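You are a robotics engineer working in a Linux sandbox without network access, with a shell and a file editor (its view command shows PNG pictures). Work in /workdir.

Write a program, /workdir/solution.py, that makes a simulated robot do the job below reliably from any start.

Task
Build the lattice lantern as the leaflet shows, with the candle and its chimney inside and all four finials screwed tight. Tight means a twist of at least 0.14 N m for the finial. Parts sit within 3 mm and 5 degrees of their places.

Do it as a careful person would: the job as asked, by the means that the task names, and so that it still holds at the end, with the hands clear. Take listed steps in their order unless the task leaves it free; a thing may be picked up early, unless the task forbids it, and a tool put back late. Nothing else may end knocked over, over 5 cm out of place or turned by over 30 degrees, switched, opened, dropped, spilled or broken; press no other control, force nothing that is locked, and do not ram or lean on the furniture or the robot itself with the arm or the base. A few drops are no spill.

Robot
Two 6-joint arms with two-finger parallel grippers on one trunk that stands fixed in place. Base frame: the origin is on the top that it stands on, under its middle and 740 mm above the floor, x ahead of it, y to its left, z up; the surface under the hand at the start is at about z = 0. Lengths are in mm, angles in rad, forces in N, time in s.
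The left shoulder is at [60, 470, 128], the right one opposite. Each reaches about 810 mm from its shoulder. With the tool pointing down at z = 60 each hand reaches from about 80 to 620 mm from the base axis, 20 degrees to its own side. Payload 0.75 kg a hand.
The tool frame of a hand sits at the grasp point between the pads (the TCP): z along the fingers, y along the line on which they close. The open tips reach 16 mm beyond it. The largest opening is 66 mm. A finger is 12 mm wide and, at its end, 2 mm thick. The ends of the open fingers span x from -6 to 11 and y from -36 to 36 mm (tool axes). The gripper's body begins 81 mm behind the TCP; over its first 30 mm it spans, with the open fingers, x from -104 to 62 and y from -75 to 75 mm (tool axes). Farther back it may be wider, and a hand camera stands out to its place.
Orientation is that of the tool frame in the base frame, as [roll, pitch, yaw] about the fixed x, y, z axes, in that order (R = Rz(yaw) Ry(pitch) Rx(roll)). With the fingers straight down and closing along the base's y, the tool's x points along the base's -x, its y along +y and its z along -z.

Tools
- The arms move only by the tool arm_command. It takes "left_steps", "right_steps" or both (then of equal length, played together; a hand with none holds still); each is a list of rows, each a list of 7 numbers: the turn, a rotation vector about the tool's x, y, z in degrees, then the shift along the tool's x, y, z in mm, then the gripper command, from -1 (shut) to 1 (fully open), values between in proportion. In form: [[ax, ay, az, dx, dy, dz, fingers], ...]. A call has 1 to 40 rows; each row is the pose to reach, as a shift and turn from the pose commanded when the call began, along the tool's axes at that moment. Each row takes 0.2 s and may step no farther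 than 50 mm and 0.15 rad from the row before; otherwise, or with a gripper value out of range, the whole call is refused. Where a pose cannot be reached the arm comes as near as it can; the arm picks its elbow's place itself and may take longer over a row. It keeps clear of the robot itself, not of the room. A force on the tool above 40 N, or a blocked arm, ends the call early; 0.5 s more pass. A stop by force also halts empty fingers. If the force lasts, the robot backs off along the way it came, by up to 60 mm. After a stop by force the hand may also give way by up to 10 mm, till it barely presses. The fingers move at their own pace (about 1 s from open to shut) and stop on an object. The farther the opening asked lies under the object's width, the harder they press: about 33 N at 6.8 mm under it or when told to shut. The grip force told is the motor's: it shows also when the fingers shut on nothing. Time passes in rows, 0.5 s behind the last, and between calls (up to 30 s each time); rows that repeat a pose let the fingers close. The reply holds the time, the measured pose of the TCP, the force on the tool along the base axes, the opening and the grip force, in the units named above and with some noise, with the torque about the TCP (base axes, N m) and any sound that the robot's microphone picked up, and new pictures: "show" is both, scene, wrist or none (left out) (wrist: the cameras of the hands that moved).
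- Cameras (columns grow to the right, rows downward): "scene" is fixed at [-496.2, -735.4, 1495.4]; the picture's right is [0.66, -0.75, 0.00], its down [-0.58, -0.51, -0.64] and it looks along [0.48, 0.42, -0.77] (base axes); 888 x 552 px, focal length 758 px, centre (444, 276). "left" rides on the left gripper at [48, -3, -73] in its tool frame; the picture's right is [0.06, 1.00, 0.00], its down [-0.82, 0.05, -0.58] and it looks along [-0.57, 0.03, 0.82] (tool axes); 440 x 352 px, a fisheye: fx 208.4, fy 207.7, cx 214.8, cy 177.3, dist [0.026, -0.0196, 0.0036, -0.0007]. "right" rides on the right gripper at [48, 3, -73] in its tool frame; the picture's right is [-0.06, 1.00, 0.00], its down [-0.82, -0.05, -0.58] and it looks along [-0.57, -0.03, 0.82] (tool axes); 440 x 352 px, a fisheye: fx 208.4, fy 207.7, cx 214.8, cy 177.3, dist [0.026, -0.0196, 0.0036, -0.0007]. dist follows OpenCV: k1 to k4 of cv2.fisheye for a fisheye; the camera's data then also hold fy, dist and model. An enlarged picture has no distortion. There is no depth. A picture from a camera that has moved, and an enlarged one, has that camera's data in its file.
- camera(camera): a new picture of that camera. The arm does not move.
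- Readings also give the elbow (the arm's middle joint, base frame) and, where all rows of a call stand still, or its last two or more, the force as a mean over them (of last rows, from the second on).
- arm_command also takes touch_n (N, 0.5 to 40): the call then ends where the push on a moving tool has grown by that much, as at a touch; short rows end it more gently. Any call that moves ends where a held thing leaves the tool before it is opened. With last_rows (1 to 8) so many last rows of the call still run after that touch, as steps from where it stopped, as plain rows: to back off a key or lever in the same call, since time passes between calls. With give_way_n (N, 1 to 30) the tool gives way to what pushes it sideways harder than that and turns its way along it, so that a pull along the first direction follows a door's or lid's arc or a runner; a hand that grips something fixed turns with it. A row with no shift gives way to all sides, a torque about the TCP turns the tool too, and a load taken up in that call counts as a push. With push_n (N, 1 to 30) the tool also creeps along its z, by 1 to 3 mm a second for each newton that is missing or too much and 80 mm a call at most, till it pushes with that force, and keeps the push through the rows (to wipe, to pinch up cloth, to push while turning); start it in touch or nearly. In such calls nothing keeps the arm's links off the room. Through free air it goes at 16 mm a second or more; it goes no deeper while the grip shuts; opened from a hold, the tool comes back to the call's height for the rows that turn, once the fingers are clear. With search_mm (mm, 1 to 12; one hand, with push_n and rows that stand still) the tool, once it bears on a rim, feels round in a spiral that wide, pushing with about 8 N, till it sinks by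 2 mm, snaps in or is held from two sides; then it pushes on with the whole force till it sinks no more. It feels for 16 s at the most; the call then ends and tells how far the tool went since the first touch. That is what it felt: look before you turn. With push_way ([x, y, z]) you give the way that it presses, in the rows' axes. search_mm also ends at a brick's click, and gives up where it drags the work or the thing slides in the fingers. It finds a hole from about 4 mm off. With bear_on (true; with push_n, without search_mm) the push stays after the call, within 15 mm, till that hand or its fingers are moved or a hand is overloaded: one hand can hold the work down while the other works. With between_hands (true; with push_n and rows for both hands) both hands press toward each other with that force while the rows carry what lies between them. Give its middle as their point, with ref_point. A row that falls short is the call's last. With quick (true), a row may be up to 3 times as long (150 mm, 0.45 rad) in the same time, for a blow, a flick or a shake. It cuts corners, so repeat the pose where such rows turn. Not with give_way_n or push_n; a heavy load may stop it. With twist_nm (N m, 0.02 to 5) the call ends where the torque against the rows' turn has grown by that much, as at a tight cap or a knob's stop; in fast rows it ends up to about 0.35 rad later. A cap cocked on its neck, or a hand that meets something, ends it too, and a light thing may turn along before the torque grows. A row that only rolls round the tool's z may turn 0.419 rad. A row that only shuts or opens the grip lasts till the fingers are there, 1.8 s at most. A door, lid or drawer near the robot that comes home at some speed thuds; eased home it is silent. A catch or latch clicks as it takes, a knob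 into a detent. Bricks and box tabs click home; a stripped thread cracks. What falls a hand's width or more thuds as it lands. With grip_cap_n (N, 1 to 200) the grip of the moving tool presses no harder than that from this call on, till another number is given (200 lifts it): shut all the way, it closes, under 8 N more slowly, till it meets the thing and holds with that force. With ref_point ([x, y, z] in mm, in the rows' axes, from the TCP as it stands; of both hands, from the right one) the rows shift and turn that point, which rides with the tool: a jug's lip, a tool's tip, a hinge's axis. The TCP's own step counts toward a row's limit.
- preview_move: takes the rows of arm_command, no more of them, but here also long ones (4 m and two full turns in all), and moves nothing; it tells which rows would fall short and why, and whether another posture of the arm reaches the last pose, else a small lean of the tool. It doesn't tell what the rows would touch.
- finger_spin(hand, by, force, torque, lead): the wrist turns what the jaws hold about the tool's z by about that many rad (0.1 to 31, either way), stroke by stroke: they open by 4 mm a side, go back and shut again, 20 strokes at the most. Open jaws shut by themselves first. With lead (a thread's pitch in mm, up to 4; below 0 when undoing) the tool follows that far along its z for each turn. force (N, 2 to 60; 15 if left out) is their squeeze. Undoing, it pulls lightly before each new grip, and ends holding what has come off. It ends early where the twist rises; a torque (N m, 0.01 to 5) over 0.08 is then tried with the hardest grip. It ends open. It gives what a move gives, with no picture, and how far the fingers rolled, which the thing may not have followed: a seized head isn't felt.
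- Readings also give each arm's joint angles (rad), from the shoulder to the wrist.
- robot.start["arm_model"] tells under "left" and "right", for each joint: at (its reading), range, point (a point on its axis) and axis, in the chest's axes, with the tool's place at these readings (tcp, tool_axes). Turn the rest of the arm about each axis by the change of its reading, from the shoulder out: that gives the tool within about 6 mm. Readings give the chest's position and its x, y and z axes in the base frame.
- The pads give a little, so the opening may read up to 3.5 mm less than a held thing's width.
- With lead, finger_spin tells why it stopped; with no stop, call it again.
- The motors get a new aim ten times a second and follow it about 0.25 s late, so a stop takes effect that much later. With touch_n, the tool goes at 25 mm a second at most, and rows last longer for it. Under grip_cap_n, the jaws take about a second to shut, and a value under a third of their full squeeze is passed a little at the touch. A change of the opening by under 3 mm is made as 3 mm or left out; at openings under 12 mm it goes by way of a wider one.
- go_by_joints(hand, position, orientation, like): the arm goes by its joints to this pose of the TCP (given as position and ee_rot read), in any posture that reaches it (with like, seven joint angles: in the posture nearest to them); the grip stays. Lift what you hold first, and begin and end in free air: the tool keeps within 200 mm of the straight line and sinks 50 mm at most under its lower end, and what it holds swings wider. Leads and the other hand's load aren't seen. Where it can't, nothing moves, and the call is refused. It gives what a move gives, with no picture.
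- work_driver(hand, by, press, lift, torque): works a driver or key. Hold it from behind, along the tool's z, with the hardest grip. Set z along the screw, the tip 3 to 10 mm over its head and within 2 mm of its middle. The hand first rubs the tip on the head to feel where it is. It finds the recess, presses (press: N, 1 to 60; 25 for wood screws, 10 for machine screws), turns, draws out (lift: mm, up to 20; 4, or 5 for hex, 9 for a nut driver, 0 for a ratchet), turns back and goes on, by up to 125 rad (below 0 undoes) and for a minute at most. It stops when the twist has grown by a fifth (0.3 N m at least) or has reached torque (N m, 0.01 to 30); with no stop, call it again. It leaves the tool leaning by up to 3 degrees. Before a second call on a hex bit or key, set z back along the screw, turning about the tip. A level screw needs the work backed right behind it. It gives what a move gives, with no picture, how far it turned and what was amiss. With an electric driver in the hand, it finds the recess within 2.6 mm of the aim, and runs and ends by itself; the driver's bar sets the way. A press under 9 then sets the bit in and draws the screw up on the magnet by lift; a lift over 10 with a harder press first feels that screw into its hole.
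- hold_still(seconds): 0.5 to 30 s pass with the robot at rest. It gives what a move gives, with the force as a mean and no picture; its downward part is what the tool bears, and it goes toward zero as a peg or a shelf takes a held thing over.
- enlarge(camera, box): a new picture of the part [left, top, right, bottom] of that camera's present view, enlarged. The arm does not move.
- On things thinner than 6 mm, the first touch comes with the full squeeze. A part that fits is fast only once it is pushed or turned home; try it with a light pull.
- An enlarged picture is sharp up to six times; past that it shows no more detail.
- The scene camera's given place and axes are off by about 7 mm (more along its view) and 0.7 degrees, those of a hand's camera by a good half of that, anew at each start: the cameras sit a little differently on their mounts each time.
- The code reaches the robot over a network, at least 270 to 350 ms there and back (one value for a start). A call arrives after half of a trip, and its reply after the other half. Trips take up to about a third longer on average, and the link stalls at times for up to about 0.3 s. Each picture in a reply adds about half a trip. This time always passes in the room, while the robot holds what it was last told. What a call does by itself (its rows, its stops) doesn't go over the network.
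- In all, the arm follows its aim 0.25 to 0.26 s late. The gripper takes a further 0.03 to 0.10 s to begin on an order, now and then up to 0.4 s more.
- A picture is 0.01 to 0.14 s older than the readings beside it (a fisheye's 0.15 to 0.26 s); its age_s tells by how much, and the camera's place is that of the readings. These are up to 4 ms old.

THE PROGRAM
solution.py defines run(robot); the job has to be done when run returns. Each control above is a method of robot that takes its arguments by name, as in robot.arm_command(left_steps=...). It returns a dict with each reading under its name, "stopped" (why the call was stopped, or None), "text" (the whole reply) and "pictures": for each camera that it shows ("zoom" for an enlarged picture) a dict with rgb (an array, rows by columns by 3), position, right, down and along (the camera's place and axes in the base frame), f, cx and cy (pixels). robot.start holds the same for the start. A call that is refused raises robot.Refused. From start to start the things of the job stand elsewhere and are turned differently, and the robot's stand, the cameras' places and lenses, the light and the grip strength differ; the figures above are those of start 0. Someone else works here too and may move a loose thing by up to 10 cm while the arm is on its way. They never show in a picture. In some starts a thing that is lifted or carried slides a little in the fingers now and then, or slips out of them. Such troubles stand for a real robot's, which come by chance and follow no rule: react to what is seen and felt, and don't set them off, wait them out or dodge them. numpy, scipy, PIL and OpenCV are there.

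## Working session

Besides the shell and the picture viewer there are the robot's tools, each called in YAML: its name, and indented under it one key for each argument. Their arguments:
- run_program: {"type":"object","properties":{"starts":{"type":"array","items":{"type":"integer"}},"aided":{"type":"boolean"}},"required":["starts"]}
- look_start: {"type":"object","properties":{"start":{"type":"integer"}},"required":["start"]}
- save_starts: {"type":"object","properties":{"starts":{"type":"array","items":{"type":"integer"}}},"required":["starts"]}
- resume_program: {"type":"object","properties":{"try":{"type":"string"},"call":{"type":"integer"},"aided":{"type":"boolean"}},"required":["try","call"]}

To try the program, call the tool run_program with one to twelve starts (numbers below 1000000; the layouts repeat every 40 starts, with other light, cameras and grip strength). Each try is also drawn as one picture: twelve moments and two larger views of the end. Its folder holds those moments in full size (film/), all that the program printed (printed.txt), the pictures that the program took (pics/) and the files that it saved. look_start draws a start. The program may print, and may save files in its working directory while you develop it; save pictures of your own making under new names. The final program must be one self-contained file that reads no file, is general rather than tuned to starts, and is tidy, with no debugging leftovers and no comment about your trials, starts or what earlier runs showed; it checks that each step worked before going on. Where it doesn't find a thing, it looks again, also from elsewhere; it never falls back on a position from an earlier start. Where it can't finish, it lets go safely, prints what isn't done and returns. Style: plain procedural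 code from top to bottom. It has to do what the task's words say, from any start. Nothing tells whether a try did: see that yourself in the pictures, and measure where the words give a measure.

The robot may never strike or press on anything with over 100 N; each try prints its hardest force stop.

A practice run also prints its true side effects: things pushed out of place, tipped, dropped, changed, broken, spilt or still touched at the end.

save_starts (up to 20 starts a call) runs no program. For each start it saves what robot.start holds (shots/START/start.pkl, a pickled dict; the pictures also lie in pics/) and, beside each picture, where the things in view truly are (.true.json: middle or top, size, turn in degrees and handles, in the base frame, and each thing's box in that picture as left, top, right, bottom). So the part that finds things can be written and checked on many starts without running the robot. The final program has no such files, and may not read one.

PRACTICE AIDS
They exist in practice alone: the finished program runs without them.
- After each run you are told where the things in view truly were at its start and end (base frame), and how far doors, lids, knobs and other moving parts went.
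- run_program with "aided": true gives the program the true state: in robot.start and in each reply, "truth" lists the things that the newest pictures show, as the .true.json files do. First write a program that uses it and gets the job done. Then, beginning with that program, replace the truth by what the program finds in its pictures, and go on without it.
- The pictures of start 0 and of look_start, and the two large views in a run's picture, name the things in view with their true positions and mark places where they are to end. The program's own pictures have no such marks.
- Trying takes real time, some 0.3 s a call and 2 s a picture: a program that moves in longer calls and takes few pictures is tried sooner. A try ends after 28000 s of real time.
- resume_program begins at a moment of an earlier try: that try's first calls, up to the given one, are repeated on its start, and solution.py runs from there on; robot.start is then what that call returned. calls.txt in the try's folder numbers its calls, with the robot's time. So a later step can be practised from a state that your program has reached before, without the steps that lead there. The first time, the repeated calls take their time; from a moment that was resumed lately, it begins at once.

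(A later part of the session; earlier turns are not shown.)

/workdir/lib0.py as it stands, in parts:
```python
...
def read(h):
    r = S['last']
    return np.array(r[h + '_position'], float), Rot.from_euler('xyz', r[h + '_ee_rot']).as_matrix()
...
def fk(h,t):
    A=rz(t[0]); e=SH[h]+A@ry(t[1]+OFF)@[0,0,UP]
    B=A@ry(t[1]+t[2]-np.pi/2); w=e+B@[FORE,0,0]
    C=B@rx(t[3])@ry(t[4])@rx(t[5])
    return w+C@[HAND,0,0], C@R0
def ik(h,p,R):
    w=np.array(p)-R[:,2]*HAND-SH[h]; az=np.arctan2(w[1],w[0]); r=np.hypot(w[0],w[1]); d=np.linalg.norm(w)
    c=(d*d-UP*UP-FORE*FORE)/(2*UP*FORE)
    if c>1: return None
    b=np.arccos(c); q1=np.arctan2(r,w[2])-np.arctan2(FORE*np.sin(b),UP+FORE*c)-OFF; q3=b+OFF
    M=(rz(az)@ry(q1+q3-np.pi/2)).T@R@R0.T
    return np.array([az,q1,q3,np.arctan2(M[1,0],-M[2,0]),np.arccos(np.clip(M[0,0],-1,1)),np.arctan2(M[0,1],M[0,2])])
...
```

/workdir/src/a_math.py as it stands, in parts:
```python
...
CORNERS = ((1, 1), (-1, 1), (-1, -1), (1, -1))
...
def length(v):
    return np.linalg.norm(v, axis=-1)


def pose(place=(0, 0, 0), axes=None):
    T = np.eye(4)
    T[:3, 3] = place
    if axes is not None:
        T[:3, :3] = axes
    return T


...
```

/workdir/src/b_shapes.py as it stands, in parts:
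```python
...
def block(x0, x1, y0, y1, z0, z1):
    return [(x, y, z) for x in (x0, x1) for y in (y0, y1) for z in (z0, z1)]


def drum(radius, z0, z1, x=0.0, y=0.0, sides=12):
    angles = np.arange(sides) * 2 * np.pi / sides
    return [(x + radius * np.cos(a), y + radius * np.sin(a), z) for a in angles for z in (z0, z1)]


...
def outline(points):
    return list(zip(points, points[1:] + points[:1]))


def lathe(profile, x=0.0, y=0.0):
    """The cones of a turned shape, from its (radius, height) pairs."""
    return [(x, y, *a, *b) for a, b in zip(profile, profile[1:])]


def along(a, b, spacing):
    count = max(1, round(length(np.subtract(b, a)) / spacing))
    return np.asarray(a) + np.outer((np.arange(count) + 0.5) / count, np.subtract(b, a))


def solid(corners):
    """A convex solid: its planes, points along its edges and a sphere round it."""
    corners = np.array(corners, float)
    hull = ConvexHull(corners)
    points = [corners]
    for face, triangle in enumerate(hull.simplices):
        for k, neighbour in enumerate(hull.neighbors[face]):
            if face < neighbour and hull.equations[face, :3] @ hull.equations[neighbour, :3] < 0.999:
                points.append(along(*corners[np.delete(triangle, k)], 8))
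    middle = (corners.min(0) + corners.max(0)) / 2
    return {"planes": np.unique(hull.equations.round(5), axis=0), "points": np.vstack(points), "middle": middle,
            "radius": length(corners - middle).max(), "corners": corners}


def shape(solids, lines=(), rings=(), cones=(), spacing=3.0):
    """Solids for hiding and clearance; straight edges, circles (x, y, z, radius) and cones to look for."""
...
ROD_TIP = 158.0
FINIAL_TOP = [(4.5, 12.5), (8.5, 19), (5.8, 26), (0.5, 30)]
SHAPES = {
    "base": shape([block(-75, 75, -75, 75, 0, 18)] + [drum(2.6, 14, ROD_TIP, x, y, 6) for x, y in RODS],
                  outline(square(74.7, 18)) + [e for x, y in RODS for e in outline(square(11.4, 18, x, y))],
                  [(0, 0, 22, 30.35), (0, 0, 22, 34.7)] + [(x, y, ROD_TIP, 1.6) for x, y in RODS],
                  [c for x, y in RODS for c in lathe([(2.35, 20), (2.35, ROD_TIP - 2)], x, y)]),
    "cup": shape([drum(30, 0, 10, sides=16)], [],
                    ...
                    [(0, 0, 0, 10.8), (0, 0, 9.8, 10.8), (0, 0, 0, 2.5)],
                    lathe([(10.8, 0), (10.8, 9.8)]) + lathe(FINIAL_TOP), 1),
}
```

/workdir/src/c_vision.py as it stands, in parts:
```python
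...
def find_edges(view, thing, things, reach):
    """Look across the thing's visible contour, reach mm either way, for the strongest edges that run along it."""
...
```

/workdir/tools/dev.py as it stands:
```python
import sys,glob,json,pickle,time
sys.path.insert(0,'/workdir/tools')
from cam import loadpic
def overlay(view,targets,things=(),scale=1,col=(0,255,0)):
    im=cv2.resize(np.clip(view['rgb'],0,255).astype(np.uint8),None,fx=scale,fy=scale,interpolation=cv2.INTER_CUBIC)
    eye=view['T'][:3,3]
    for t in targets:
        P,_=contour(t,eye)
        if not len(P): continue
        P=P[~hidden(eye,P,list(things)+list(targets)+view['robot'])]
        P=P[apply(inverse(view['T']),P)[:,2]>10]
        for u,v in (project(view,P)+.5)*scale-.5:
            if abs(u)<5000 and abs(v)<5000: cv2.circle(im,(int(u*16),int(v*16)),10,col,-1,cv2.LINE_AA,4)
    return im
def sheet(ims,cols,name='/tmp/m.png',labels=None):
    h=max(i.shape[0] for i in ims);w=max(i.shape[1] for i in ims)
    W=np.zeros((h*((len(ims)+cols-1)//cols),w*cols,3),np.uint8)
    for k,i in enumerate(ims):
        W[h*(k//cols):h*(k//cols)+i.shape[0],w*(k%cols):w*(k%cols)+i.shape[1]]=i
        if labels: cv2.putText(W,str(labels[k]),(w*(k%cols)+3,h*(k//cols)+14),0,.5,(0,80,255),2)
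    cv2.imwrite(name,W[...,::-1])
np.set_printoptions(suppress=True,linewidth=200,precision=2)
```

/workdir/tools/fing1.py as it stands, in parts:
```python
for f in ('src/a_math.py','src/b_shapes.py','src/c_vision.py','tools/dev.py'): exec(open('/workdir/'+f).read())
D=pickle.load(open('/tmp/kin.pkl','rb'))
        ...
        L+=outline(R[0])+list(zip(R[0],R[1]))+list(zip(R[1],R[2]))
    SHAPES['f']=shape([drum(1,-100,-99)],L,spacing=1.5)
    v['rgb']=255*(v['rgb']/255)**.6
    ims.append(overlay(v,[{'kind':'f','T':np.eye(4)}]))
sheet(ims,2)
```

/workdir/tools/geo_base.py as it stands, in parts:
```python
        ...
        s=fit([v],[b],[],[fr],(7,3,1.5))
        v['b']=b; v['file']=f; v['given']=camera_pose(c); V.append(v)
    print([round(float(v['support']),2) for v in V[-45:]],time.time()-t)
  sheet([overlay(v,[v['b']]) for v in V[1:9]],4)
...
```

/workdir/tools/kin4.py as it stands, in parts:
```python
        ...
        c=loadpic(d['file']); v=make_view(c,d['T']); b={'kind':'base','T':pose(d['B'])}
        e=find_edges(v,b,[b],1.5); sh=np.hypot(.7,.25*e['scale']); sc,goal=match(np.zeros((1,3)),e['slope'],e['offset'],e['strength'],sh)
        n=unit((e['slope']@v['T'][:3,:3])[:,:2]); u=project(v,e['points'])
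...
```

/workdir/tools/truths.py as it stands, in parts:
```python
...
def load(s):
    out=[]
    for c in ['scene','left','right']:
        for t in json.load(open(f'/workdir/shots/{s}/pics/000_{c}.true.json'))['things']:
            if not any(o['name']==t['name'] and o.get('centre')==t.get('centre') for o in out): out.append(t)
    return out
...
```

View /tmp/m.png

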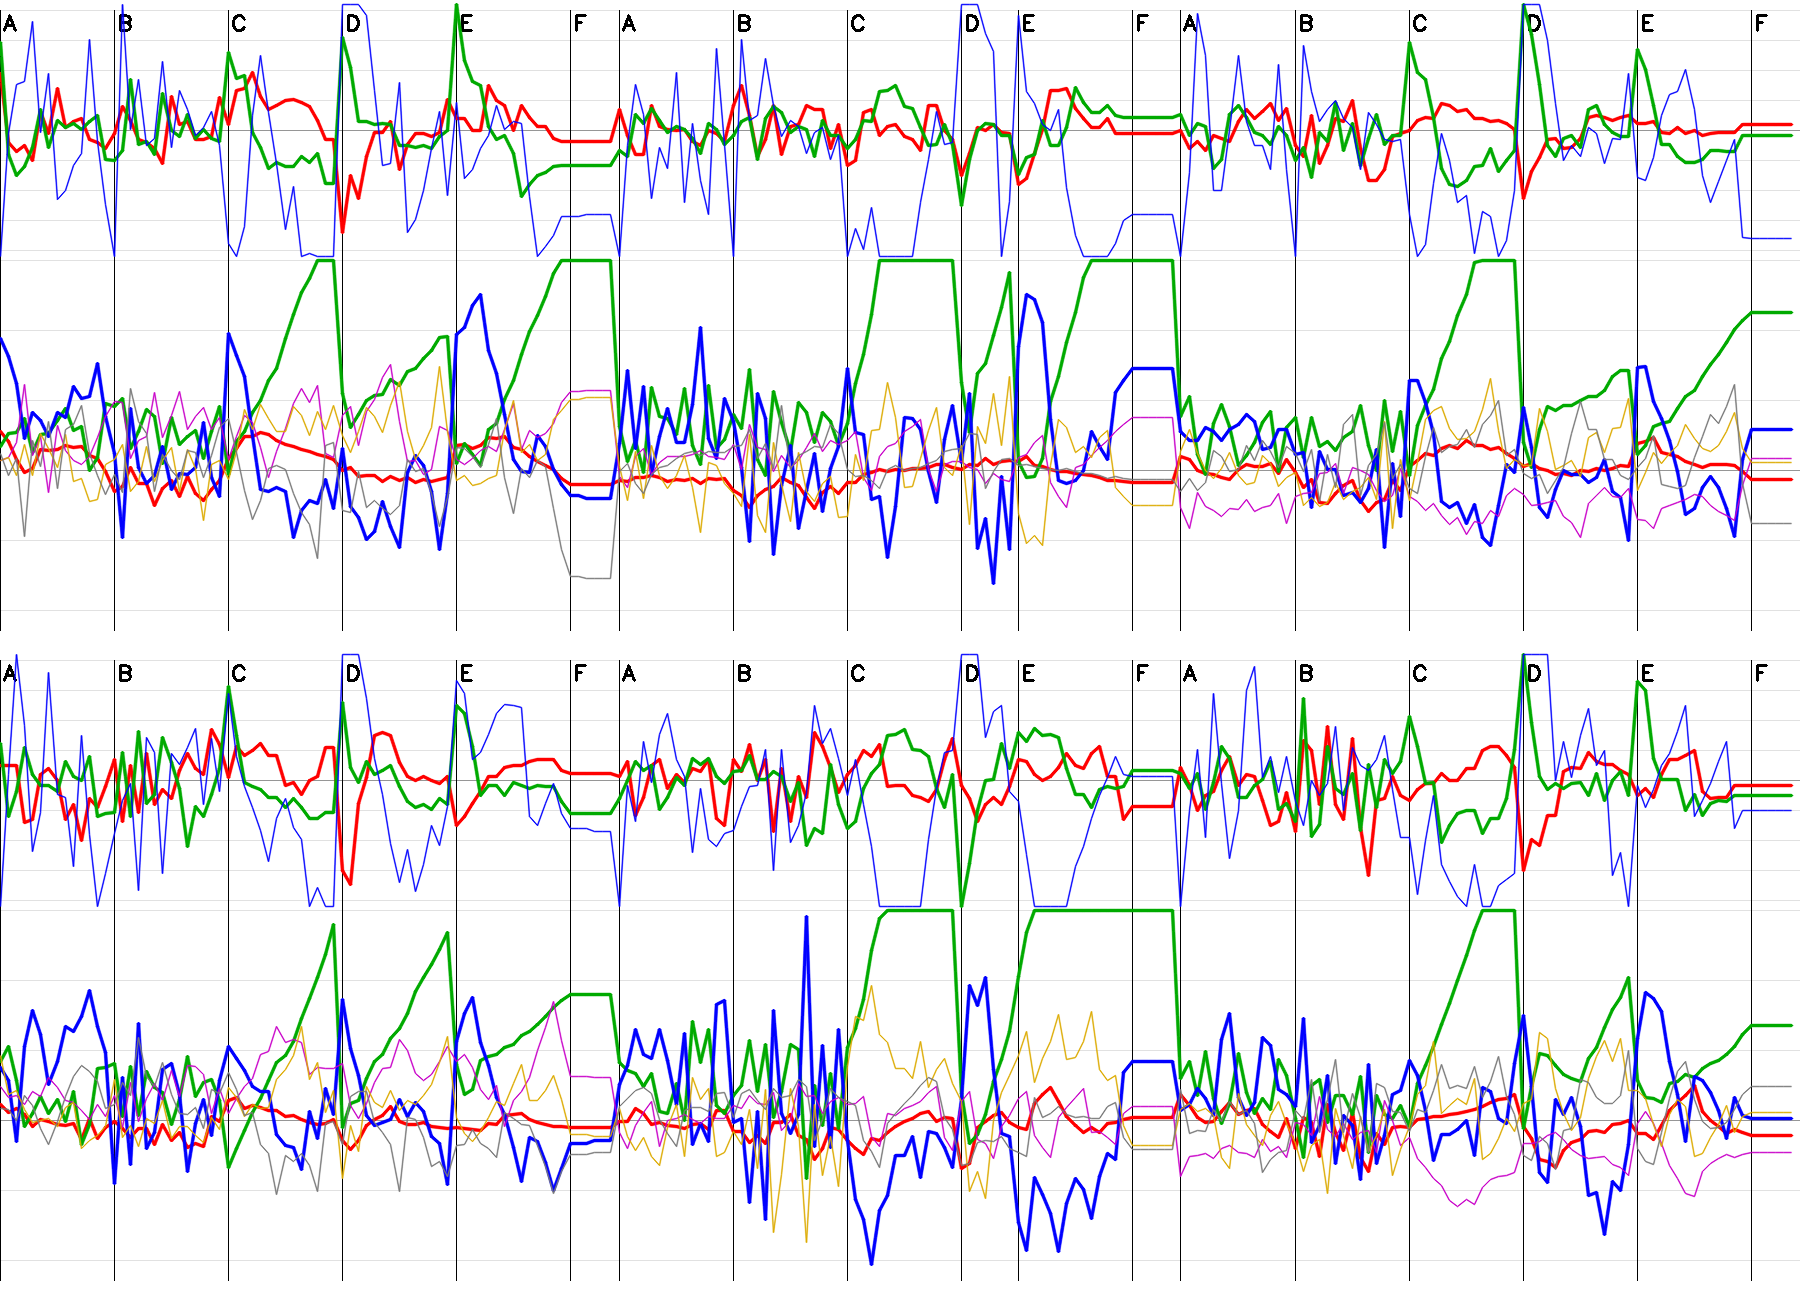

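```bash
cd /workdir; cat > tools/sysid3.py <<'EOF'
import pickle,sys,cv2
exec(open('/workdir/lib0.py').read())
im=np.full((800,1500,3),255,np.uint8)
for j in range(6):
    x0,y0=280+500*(j%3),200+400*(j//3)
    for v in range(-40,31,10): cv2.line(im,(x0+v*6,y0-180),(x0+v*6,y0+180),(225,225,225) if v else (120,120,120))
    for v in range(-20,21,10): cv2.line(im,(x0-250,y0-v*8),(x0+190,y0-v*8),(225,225,225) if v else (120,120,120))
for n,run in enumerate(sys.argv[1:]):
    L=pickle.load(open(run+'/log.pkl','rb'))
    for a,b in zip(L,L[1:]):
        if b['tag'][:1] in tuple('CDEj') and a['tag']==b['tag']:
            h=b.get('h','left'); q=[ik(h,np.array(r[h+'_position']),Rot.from_euler('xyz',r[h+'_ee_rot']).as_matrix()) for r in (a,b)]; c=[ik(h,*r['cmd'][h]) for r in (a,b)]
            for j in range(6):
                x0,y0=280+500*(j%3),200+400*(j//3); d=(c[1]-c[0])[j]*1e3
                cv2.circle(im,(int(x0+np.clip((c[1]-q[0])[j]*6e3,-250,190)),int(y0-np.clip((q[1]-q[0])[j]*8e3,-180,180))),2,(0,0,255) if d>.5 else (255,0,0) if d<-.5 else (0,150,0),-1)
cv2.imwrite('/tmp/m.png',im)
EOF
python3 tools/sysid3.py runs/010_start2 runs/010_start3 runs/008_start2
```

```text
(no output)
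```

View /tmp/m.png

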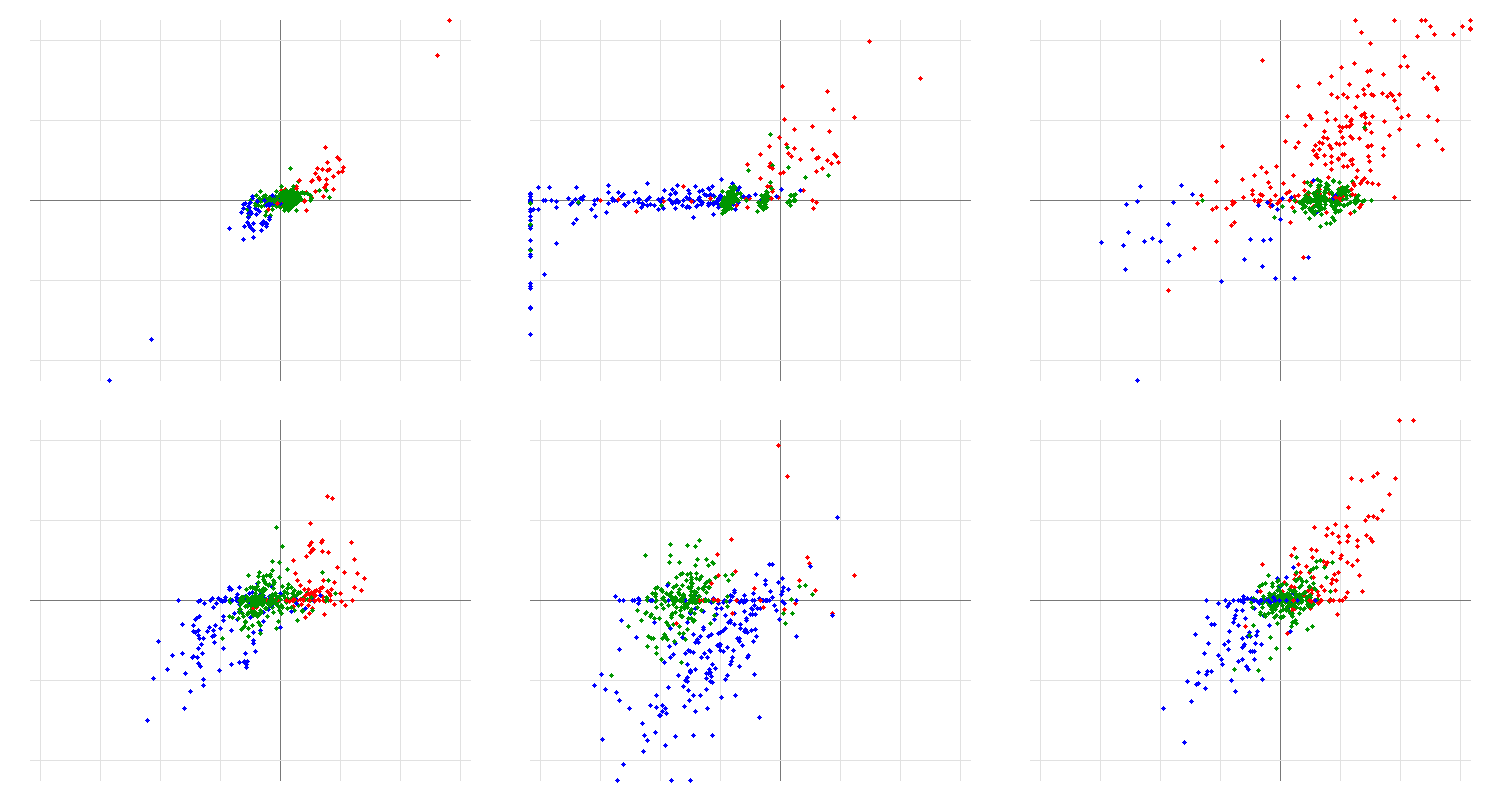

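```bash
cd /workdir; cat > /tmp/t.py <<'EOF'
import pickle,sys,cv2
exec(open('/workdir/lib0.py').read())
np.set_printoptions(suppress=True,precision=1,linewidth=200,formatter={'float':lambda x:'%5.1f'%x})
L=pickle.load(open('runs/010_start2/log.pkl','rb'))
n=0
for a,b in zip(L,L[1:]):
    if b['tag'] in 'E' and a['tag']==b['tag'] and b['tag']:
        h=b['h']; q=[r['q'] for r in (a,b)]; c=[ik(h,*r['cmd'][h]) for r in (a,b)]
        dp=b['cmd'][h][0]-a['cmd'][h][0]; dr=Rot.from_matrix(b['cmd'][h][1]@a['cmd'][h][1].T).as_rotvec()*1e3
        A,B=fk(h,q[0]),fk(h,q[1])
        print(dp,dr,'->',B[0]-A[0],Rot.from_matrix(B[1]@A[1].T).as_rotvec()*1e3,(c[1]-c[0])*1e3,(q[1]-q[0])*1e3, round(b['clock']-a['clock'],1))
EOF
python3 /tmp/t.py
```

```text
[ -0.2  -1.7  -1.1] [  0.8   1.3  -2.3] -> [  0.0  -2.0  -3.2] [  4.0   4.7  -2.7] [ -1.9   6.4  -6.7   0.1   1.6  -1.0] [ -1.7   9.2  -5.7  -0.6   2.5  -1.1] 1.0
[ -0.2  -0.9  -0.1] [ -0.8  -0.6  -1.2] -> [ -0.4  -0.7  -0.4] [ -0.0  -0.0  -0.0] [ -1.2   2.5  -3.3  -0.1  -0.1   0.2] [ -1.6   1.0  -0.2   0.7  -1.6  -0.9] 1.1
[ -0.0  -0.6  -0.2] [ -0.8  -0.6  -1.2] -> [  0.0  -0.1  -0.0] [ -0.0   0.0   0.0] [ -0.5   2.0  -2.0  -0.9  -0.3   1.3] [ -0.1   0.3  -0.5   0.2   0.1  -0.3] 1.0
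[  0.0  -0.6  -0.5] [ -0.8  -0.6  -1.2] -> [  1.5  -1.4  -0.3] [ -2.0  -5.3  -2.5] [ -0.5   1.7  -0.7  -1.4  -1.1   2.2] [  0.6   6.9  -8.6  -0.7  -0.4   5.6] 1.1
[ -0.6  -0.1  -0.6] [  0.0   1.5  -0.3] -> [ -0.5  -0.4   0.3] [ -2.0  -2.3  -2.7] [ -0.7  -1.2   3.9  -1.5  -1.7   0.8] [ -0.8  -0.3   0.6  -2.2  -1.3   4.4] 1.1
[ -0.4   0.1  -1.0] [  0.8   2.4   0.8] -> [ -0.2   0.1  -1.5] [  5.0   8.1   2.4] [ -0.4  -1.2   4.8  -1.1  -2.0  -0.2] [ -0.1   2.1  -1.0   2.1   4.4  -8.7] 1.1
[ -0.3   0.1  -0.7] [ -1.2  -0.8  -0.1] -> [ -0.8  -0.6  -0.4] [  1.0   0.0  -1.0] [ -0.4  -2.2   6.4  -2.3  -4.6   4.0] [ -2.0   0.5  -0.0   1.4  -0.4  -1.1] 1.0
[  0.0   0.3  -0.8] [ -1.6  -0.8   0.4] -> [  0.8  -1.4  -0.8] [ -9.0  -3.0   0.2] [  0.4  -2.5   7.5  -3.3  -5.2   5.2] [  0.2   1.2   5.7  -9.9 -12.6  11.6] 1.1
[ -0.3   0.9  -0.8] [  2.0   0.4   0.2] -> [ -0.4   0.4  -3.1] [  7.0   1.8  -0.6] [  0.4  -3.1   6.3   0.2  -0.9   1.4] [ -0.7   0.2   6.3   2.9   0.2   0.1] 1.1
[ -0.2   0.7   0.2] [ -0.8  -0.4   0.5] -> [ -0.3   0.3  -3.1] [  3.0   2.3  -0.3] [  0.6  -3.3   5.0  -1.4  -1.8   2.1] [ -0.0  -0.9  10.2  -2.5  -4.1   4.4] 1.1
[ -0.1   0.6   1.1] [ -2.0  -1.3   0.6] -> [ -0.0   0.1   0.0] [  0.0   0.0  -0.0] [  0.7  -3.1   2.0  -0.9  -0.9   1.1] [  0.1  -0.3   0.5  -0.2  -0.1   0.3] 1.0
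[ -0.1   0.6   0.8] [ -2.0  -1.3   0.6] -> [ -0.4   0.2  -0.3] [  2.0   4.6   0.5] [  0.6  -3.0   2.9  -1.2  -1.7   1.7] [  0.1   0.2  -0.4   0.1   3.2  -4.2] 1.1
[  0.1   0.5   0.7] [ -2.7  -3.2   0.4] -> [ -0.1   0.0  -0.1] [ -0.0   0.0   2.0] [  0.6  -3.2   4.2  -1.7  -3.7   4.2] [ -0.7  -1.2   2.1   1.3  -2.5  -1.8] 1.1
[  0.7   0.6  -2.2] [ -4.3   1.6  -0.6] -> [  0.2   0.6  -3.2] [ -4.7   2.5  -0.0] [ -0.0   7.6  -5.7  -1.2   2.5   0.3] [  0.6   5.3   1.7  -0.7  -1.7   0.5] 1.1
[  0.6   0.4  -1.2] [ -2.4   0.6  -0.6] -> [  0.8   0.1  -1.1] [ -1.9   2.3  -1.0] [ -0.3   5.1  -4.7  -0.9   1.9   0.1] [ -1.5   5.2  -5.3   0.8   3.0  -0.3] 1.1
[  0.3   0.3  -1.1] [ -1.6  -0.3  -0.2] -> [  0.8   1.1  -1.4] [  0.6  -0.8   0.0] [  0.3   2.5  -0.8  -1.2  -0.6   0.2] [  0.1   5.1  -4.1  -0.3  -2.0  -0.0] 1.1
[  0.0  -0.1  -0.8] [ -1.9   0.0  -0.2] -> [  1.3  -0.8  -0.9] [-10.3  -2.1  -2.0] [  0.3   0.1   2.5  -1.1  -1.1   0.2] [ -0.0   8.2 -11.4  -7.8  10.3   0.1] 1.2
[ -0.5   0.2  -0.7] [  2.2   0.8   0.7] -> [  0.0   0.0   0.0] [  0.0   0.0   0.0] [  0.3  -3.6   8.8   2.0  -6.5   0.2] [  0.0   0.0   0.0   0.0   0.0   0.0] 1.1
[ -0.5   0.2  -1.0] [  2.2   0.8   0.6] -> [  0.1   0.6  -3.3] [ -1.3   1.5  -0.0] [  0.3  -4.0  10.4   2.0  -7.7   0.2] [  0.3   0.8  10.0   0.5  -8.8   0.5] 1.2
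[ -0.6  -0.0   0.1] [  2.7   0.2   0.6] -> [ -0.7   1.3  -2.3] [  4.9   5.4   2.0] [  0.2  -4.7   8.1   1.8  -5.5  -0.0] [ -0.2  -0.4   8.5   7.4  -9.1  -0.5] 1.0
[ -0.3  -0.6   0.7] [  0.8  -1.9  -0.2] -> [ -0.3  -0.5  -2.2] [ -4.7   2.5   0.0] [  0.3  -5.0   6.3  -1.2  -3.1   0.2] [  0.2  -0.1   7.7  -0.7  -2.3   0.0] 1.2
[ -0.2  -0.4   1.3] [  2.7  -2.9  -0.2] -> [ -0.3  -0.3  -3.3] [ -4.8   3.8   0.0] [  0.2  -5.3   4.8  -0.9  -3.4   0.2] [ -0.0   0.5  10.5   0.4  -4.9   0.0] 1.0
[ -0.1  -0.3   2.3] [  4.6  -4.5  -0.2] -> [  0.0   0.0   0.0] [  0.0   0.0   0.0] [  0.2  -5.9   2.2  -1.1  -2.7   0.2] [  0.0   0.0   0.0   0.0   0.0   0.0] 1.1
[ -0.1  -0.3   2.1] [  4.6  -4.5  -0.2] -> [  0.3   0.2  -1.0] [ -0.0   0.0   0.0] [  0.2  -6.2   3.8  -1.1  -3.9   0.2] [ -0.3   0.7   2.1  -0.0  -2.8  -0.3] 1.0
[ -0.2  -0.4   2.2] [  4.6  -4.5  -0.2] -> [ -0.5  -0.3   2.7] [  9.5  -6.4  -0.0] [  0.3  -6.9   4.6  -1.1  -4.0   0.3] [  0.4 -13.4  14.1   0.2 -12.2   0.4] 1.1
[  0.0  -0.2   0.8] [  0.8  -1.9  -0.2] -> [  0.0  -0.1   0.1] [  0.6  -0.8  -0.0] [  0.2  -1.9   0.5  -1.2  -0.4   0.1] [ -0.0  -1.5   2.3  -0.3  -1.7  -0.1] 1.2
[ -0.1  -1.1  -0.1] [ -0.2  -1.2   1.3] -> [  0.0  -0.7  -0.8] [  3.8  -0.0   2.2] [ -1.3   4.1  -5.2   1.6   2.0  -1.6] [ -1.0   5.5  -5.2   1.4   4.6  -0.2] 1.2
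[ -0.1  -0.8  -0.0] [ -1.7  -1.2   0.4] -> [  0.1  -1.2   0.1] [ -0.0  -0.0   0.0] [ -1.0   1.8  -2.0   1.1  -0.6  -2.1] [ -0.5   4.6  -7.0  -0.0   2.2   1.1] 1.1
[ -0.1  -0.3  -0.3] [ -1.7  -1.2   0.4] -> [ -0.4  -1.3   0.7] [ -8.6  -5.0   3.0] [ -0.8  -0.1   1.9   1.1  -2.2  -3.2] [ -2.8   0.3  -0.6   4.1  -3.8 -10.1] 1.0
[  0.0   0.2  -0.9] [  1.7   0.7  -0.8] -> [  0.0   0.0   0.0] [  0.0   0.0   0.0] [  0.4  -0.3   3.2  -0.4  -1.5   0.3] [  0.0   0.0   0.0   0.0   0.0   0.0] 1.1
[  0.0   0.2  -1.2] [  1.7   0.7  -0.8] -> [  0.2  -0.4  -0.6] [ -0.0   0.0  -0.0] [  0.4  -0.5   4.3  -0.4  -2.3  -0.4] [  0.2   1.4  -0.1   0.0  -1.2  -0.7] 1.1
[ -0.0   0.3  -1.2] [  1.7   0.7  -0.8] -> [ -0.2  -0.2   0.0] [  0.0   0.0   0.0] [  0.3  -1.1   5.4  -0.3  -2.6  -0.7] [ -0.6   0.5  -0.8   0.1   0.5  -0.3] 1.0
[  0.0   0.4  -1.5] [  1.7   0.7  -0.8] -> [  0.1   0.0  -2.0] [  4.6   0.0  -5.3] [  0.5  -1.5   6.8  -0.3  -3.5  -1.2] [  0.2  -0.7   7.7   0.3  -5.5   2.8] 1.1
[  0.0   0.4  -1.0] [ -0.1   0.8   1.3] -> [ -0.2   0.1  -2.9] [  5.5   2.0  -2.4] [  0.4  -1.3   4.8  -0.4  -2.1  -2.9] [ -0.0   0.7   7.8  -0.7  -3.5   0.1] 1.1
[  0.1   0.4  -0.1] [ -2.3  -0.0   2.3] -> [  0.1   0.3  -1.6] [  2.3   2.0  -0.1] [  0.4  -1.7   2.8  -0.1  -1.5  -3.6] [  0.9   0.1   4.4  -1.4  -1.9  -0.4] 1.0
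[  0.0   0.3   0.3] [ -3.3  -0.8   2.3] -> [  0.0   0.0   0.0] [ -3.8   0.0   3.8] [  0.1  -1.8   2.1   0.5  -1.5  -4.0] [  0.1  -0.4   0.5  -0.2  -0.6  -5.4] 1.1
[  0.0   0.3  -0.0] [ -1.7  -0.8   0.8] -> [  0.0   0.0   0.0] [  0.0   0.0   0.0] [  0.1  -1.8   3.0   0.7  -2.0  -2.5] [  0.0   0.0   0.0   0.0   0.0   0.0] 1.1
[  0.0   0.3  -0.3] [ -1.7  -0.8   0.8] -> [  0.0   0.0   0.0] [  0.0   0.0   0.0] [  0.1  -1.8   4.0   0.7  -2.7  -3.1] [  0.0   0.0   0.0   0.0   0.0   0.0] 1.0
[  0.0   0.3  -0.6] [ -1.7  -0.8   0.8] -> [  0.3   0.5  -4.0] [ -1.5  -4.0   7.9] [  0.1  -1.9   5.1   0.8  -3.5  -3.7] [ -0.8  -0.7  16.1   5.9  -8.7 -17.9] 1.1
```

```bash
cd /workdir
python3 - <<'EOF'
s=open('src/b_shapes.py').read()
s=s.replace("points.append(along(*corners[np.delete(triangle, k)], 8))","a, b = corners[np.delete(triangle, k)]\n                points.append(along(a, b, max(6, length(b - a) / 25)))")
s=s.replace('''FINIAL_TOP = [''','''FINGER = [(-3.5, 8.5, 0, 1.5, 16), (-8.3, 12, 0.7, 8, 0), (-19, 20, 4.5, 22, -30), (-30, 30, 7, 26, -55),
          (-21, 21, 7, 26, -68)]
FINIAL_TOP = [''')
s=s.replace('''+ lathe(FINIAL_TOP), 1),
''','''+ lathe(FINIAL_TOP), 1),
    "board": shape([block(-150, 150, -370, 370, 0, 12)], outline([(150 * a, 370 * b, 12) for a, b in CORNERS]), spacing=8),
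    "room": shape([block(-200, 900, -900, 900, -30, 0), drum(54, 0, 50), drum(24, 50, 700),
                   block(570, 800, -320, 320, 0, 330)] + [drum(108, 0, 30, 60, y, 8) for y in (-470, 470)]
                  + [drum(70, 30, 160, 60, y, 8) for y in (-470, 470)]),
    "upper arm": shape([block(-25, 25, -45, 45, 60, 250), block(-25, 85, -45, 45, 250, 325)]),
    "forearm": shape([block(0, 200, -40, 40, -40, 40), block(200, 320, -35, 35, -25, 25)]),
    "hand": shape([block(-20, 20, -75, 75, -96, -68), block(-36, 36, -22, 22, -130, -80), block(36, 62, -12, 12, -90, -69),
                   block(-22, 22, -28, 28, -215, -130), block(-106, -36, -22, 22, -135, -95)]),
    "finger+": shape([[p for x0, x1, y0, y1, z in FINGER for p in block(x0, x1, y0, y1, z, z)]]),
    "finger-": shape([[p for x0, x1, y0, y1, z in FINGER for p in block(x0, x1, -y0, -y1, z, z)]]),
    "finger tips": shape([drum(1, -100, -99)],
                         [((x0, a * y0, z0), (x1, a * y1, z1)) for a in (-1, 1) for x0, y0, z0, x1, y1, z1 in
                          ((-3.5, 33, 16, 8.5, 33, 16), (-3.5, 33, 16, -8.3, 33.7, 0), (8.5, 34.5, 16, 12, 41, 0))],
                         spacing=1),
''')
open('src/b_shapes.py','w').write(s)
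EOF
cat > tools/fing2.py <<'EOF'
__name__='x'
src=open('/workdir/tools/fing1.py').read().replace("    v['rgb']=255*(v['rgb']/255)**.6\n","    V.append(v)\n").replace("ims=[]","ims=[];V=[]").replace("print(","(")
exec(src)
def tips(p):
    return shape([drum(1,-100,-99)],[((x0,a*y0,z0),(x1,a*y1,z1)) for a in (-1,1) for x0,y0,z0,x1,y1,z1 in ((-2.5,p[0],16,7.5,p[1],16),(p[2],33,15,p[3],33.7,0),(8.5,p[4],15,12,p[5],0))],spacing=1)
p=np.array([33,33,-3.8,-8.3,34.9,41.])
def res(p):
    SHAPES['f']=tips(p); t={'kind':'f','T':np.eye(4)}; out=[]
    for v in V:
        e=find_edges(v,t,[t],1.5); out.append(e['offset'][:,0]/e['scale']*e['strength'][:,0])
    out=np.concatenate(out); return np.r_[out,np.zeros(500-len(out))]
r=least_squares(res,p,diff_step=2e-3,loss='soft_l1',f_scale=.2); print(r.x,np.abs(r.fun[r.fun!=0]).mean(),np.abs(res(p)[:300]).mean())
EOF
python3 tools/fing2.py
```

```text
[32.9337 32.9028 -1.3855 -5.5139 35.8839 41.0201] 0.1279930026522181 0.4098826158667075
```

```bash
cd /workdir; sed -i 's/((-3.5, 33, 16, 8.5, 33, 16), (-3.5, 33, 16, -8.3, 33.7, 0), (8.5, 34.5, 16, 12, 41, 0))/((-1, 32.9, 16, 7.5, 32.9, 16), (-1.4, 33, 15, -5.5, 33.7, 0), (8.5, 35.9, 15, 12, 41, 0))/' src/b_shapes.py
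cat > /tmp/t.py <<'EOF'
__name__='x'
src=open('/workdir/tools/fing1.py').read().replace("SHAPES['f']=shape([drum(1,-100,-99)],L,spacing=1.5)","SHAPES['f']=SHAPES['finger tips']").replace("print(","(").replace("sheet(ims,2)","sheet([i[70:290] for i in ims],2)")
exec(src)
EOF
python3 /tmp/t.py
```

```text
(no output)
```

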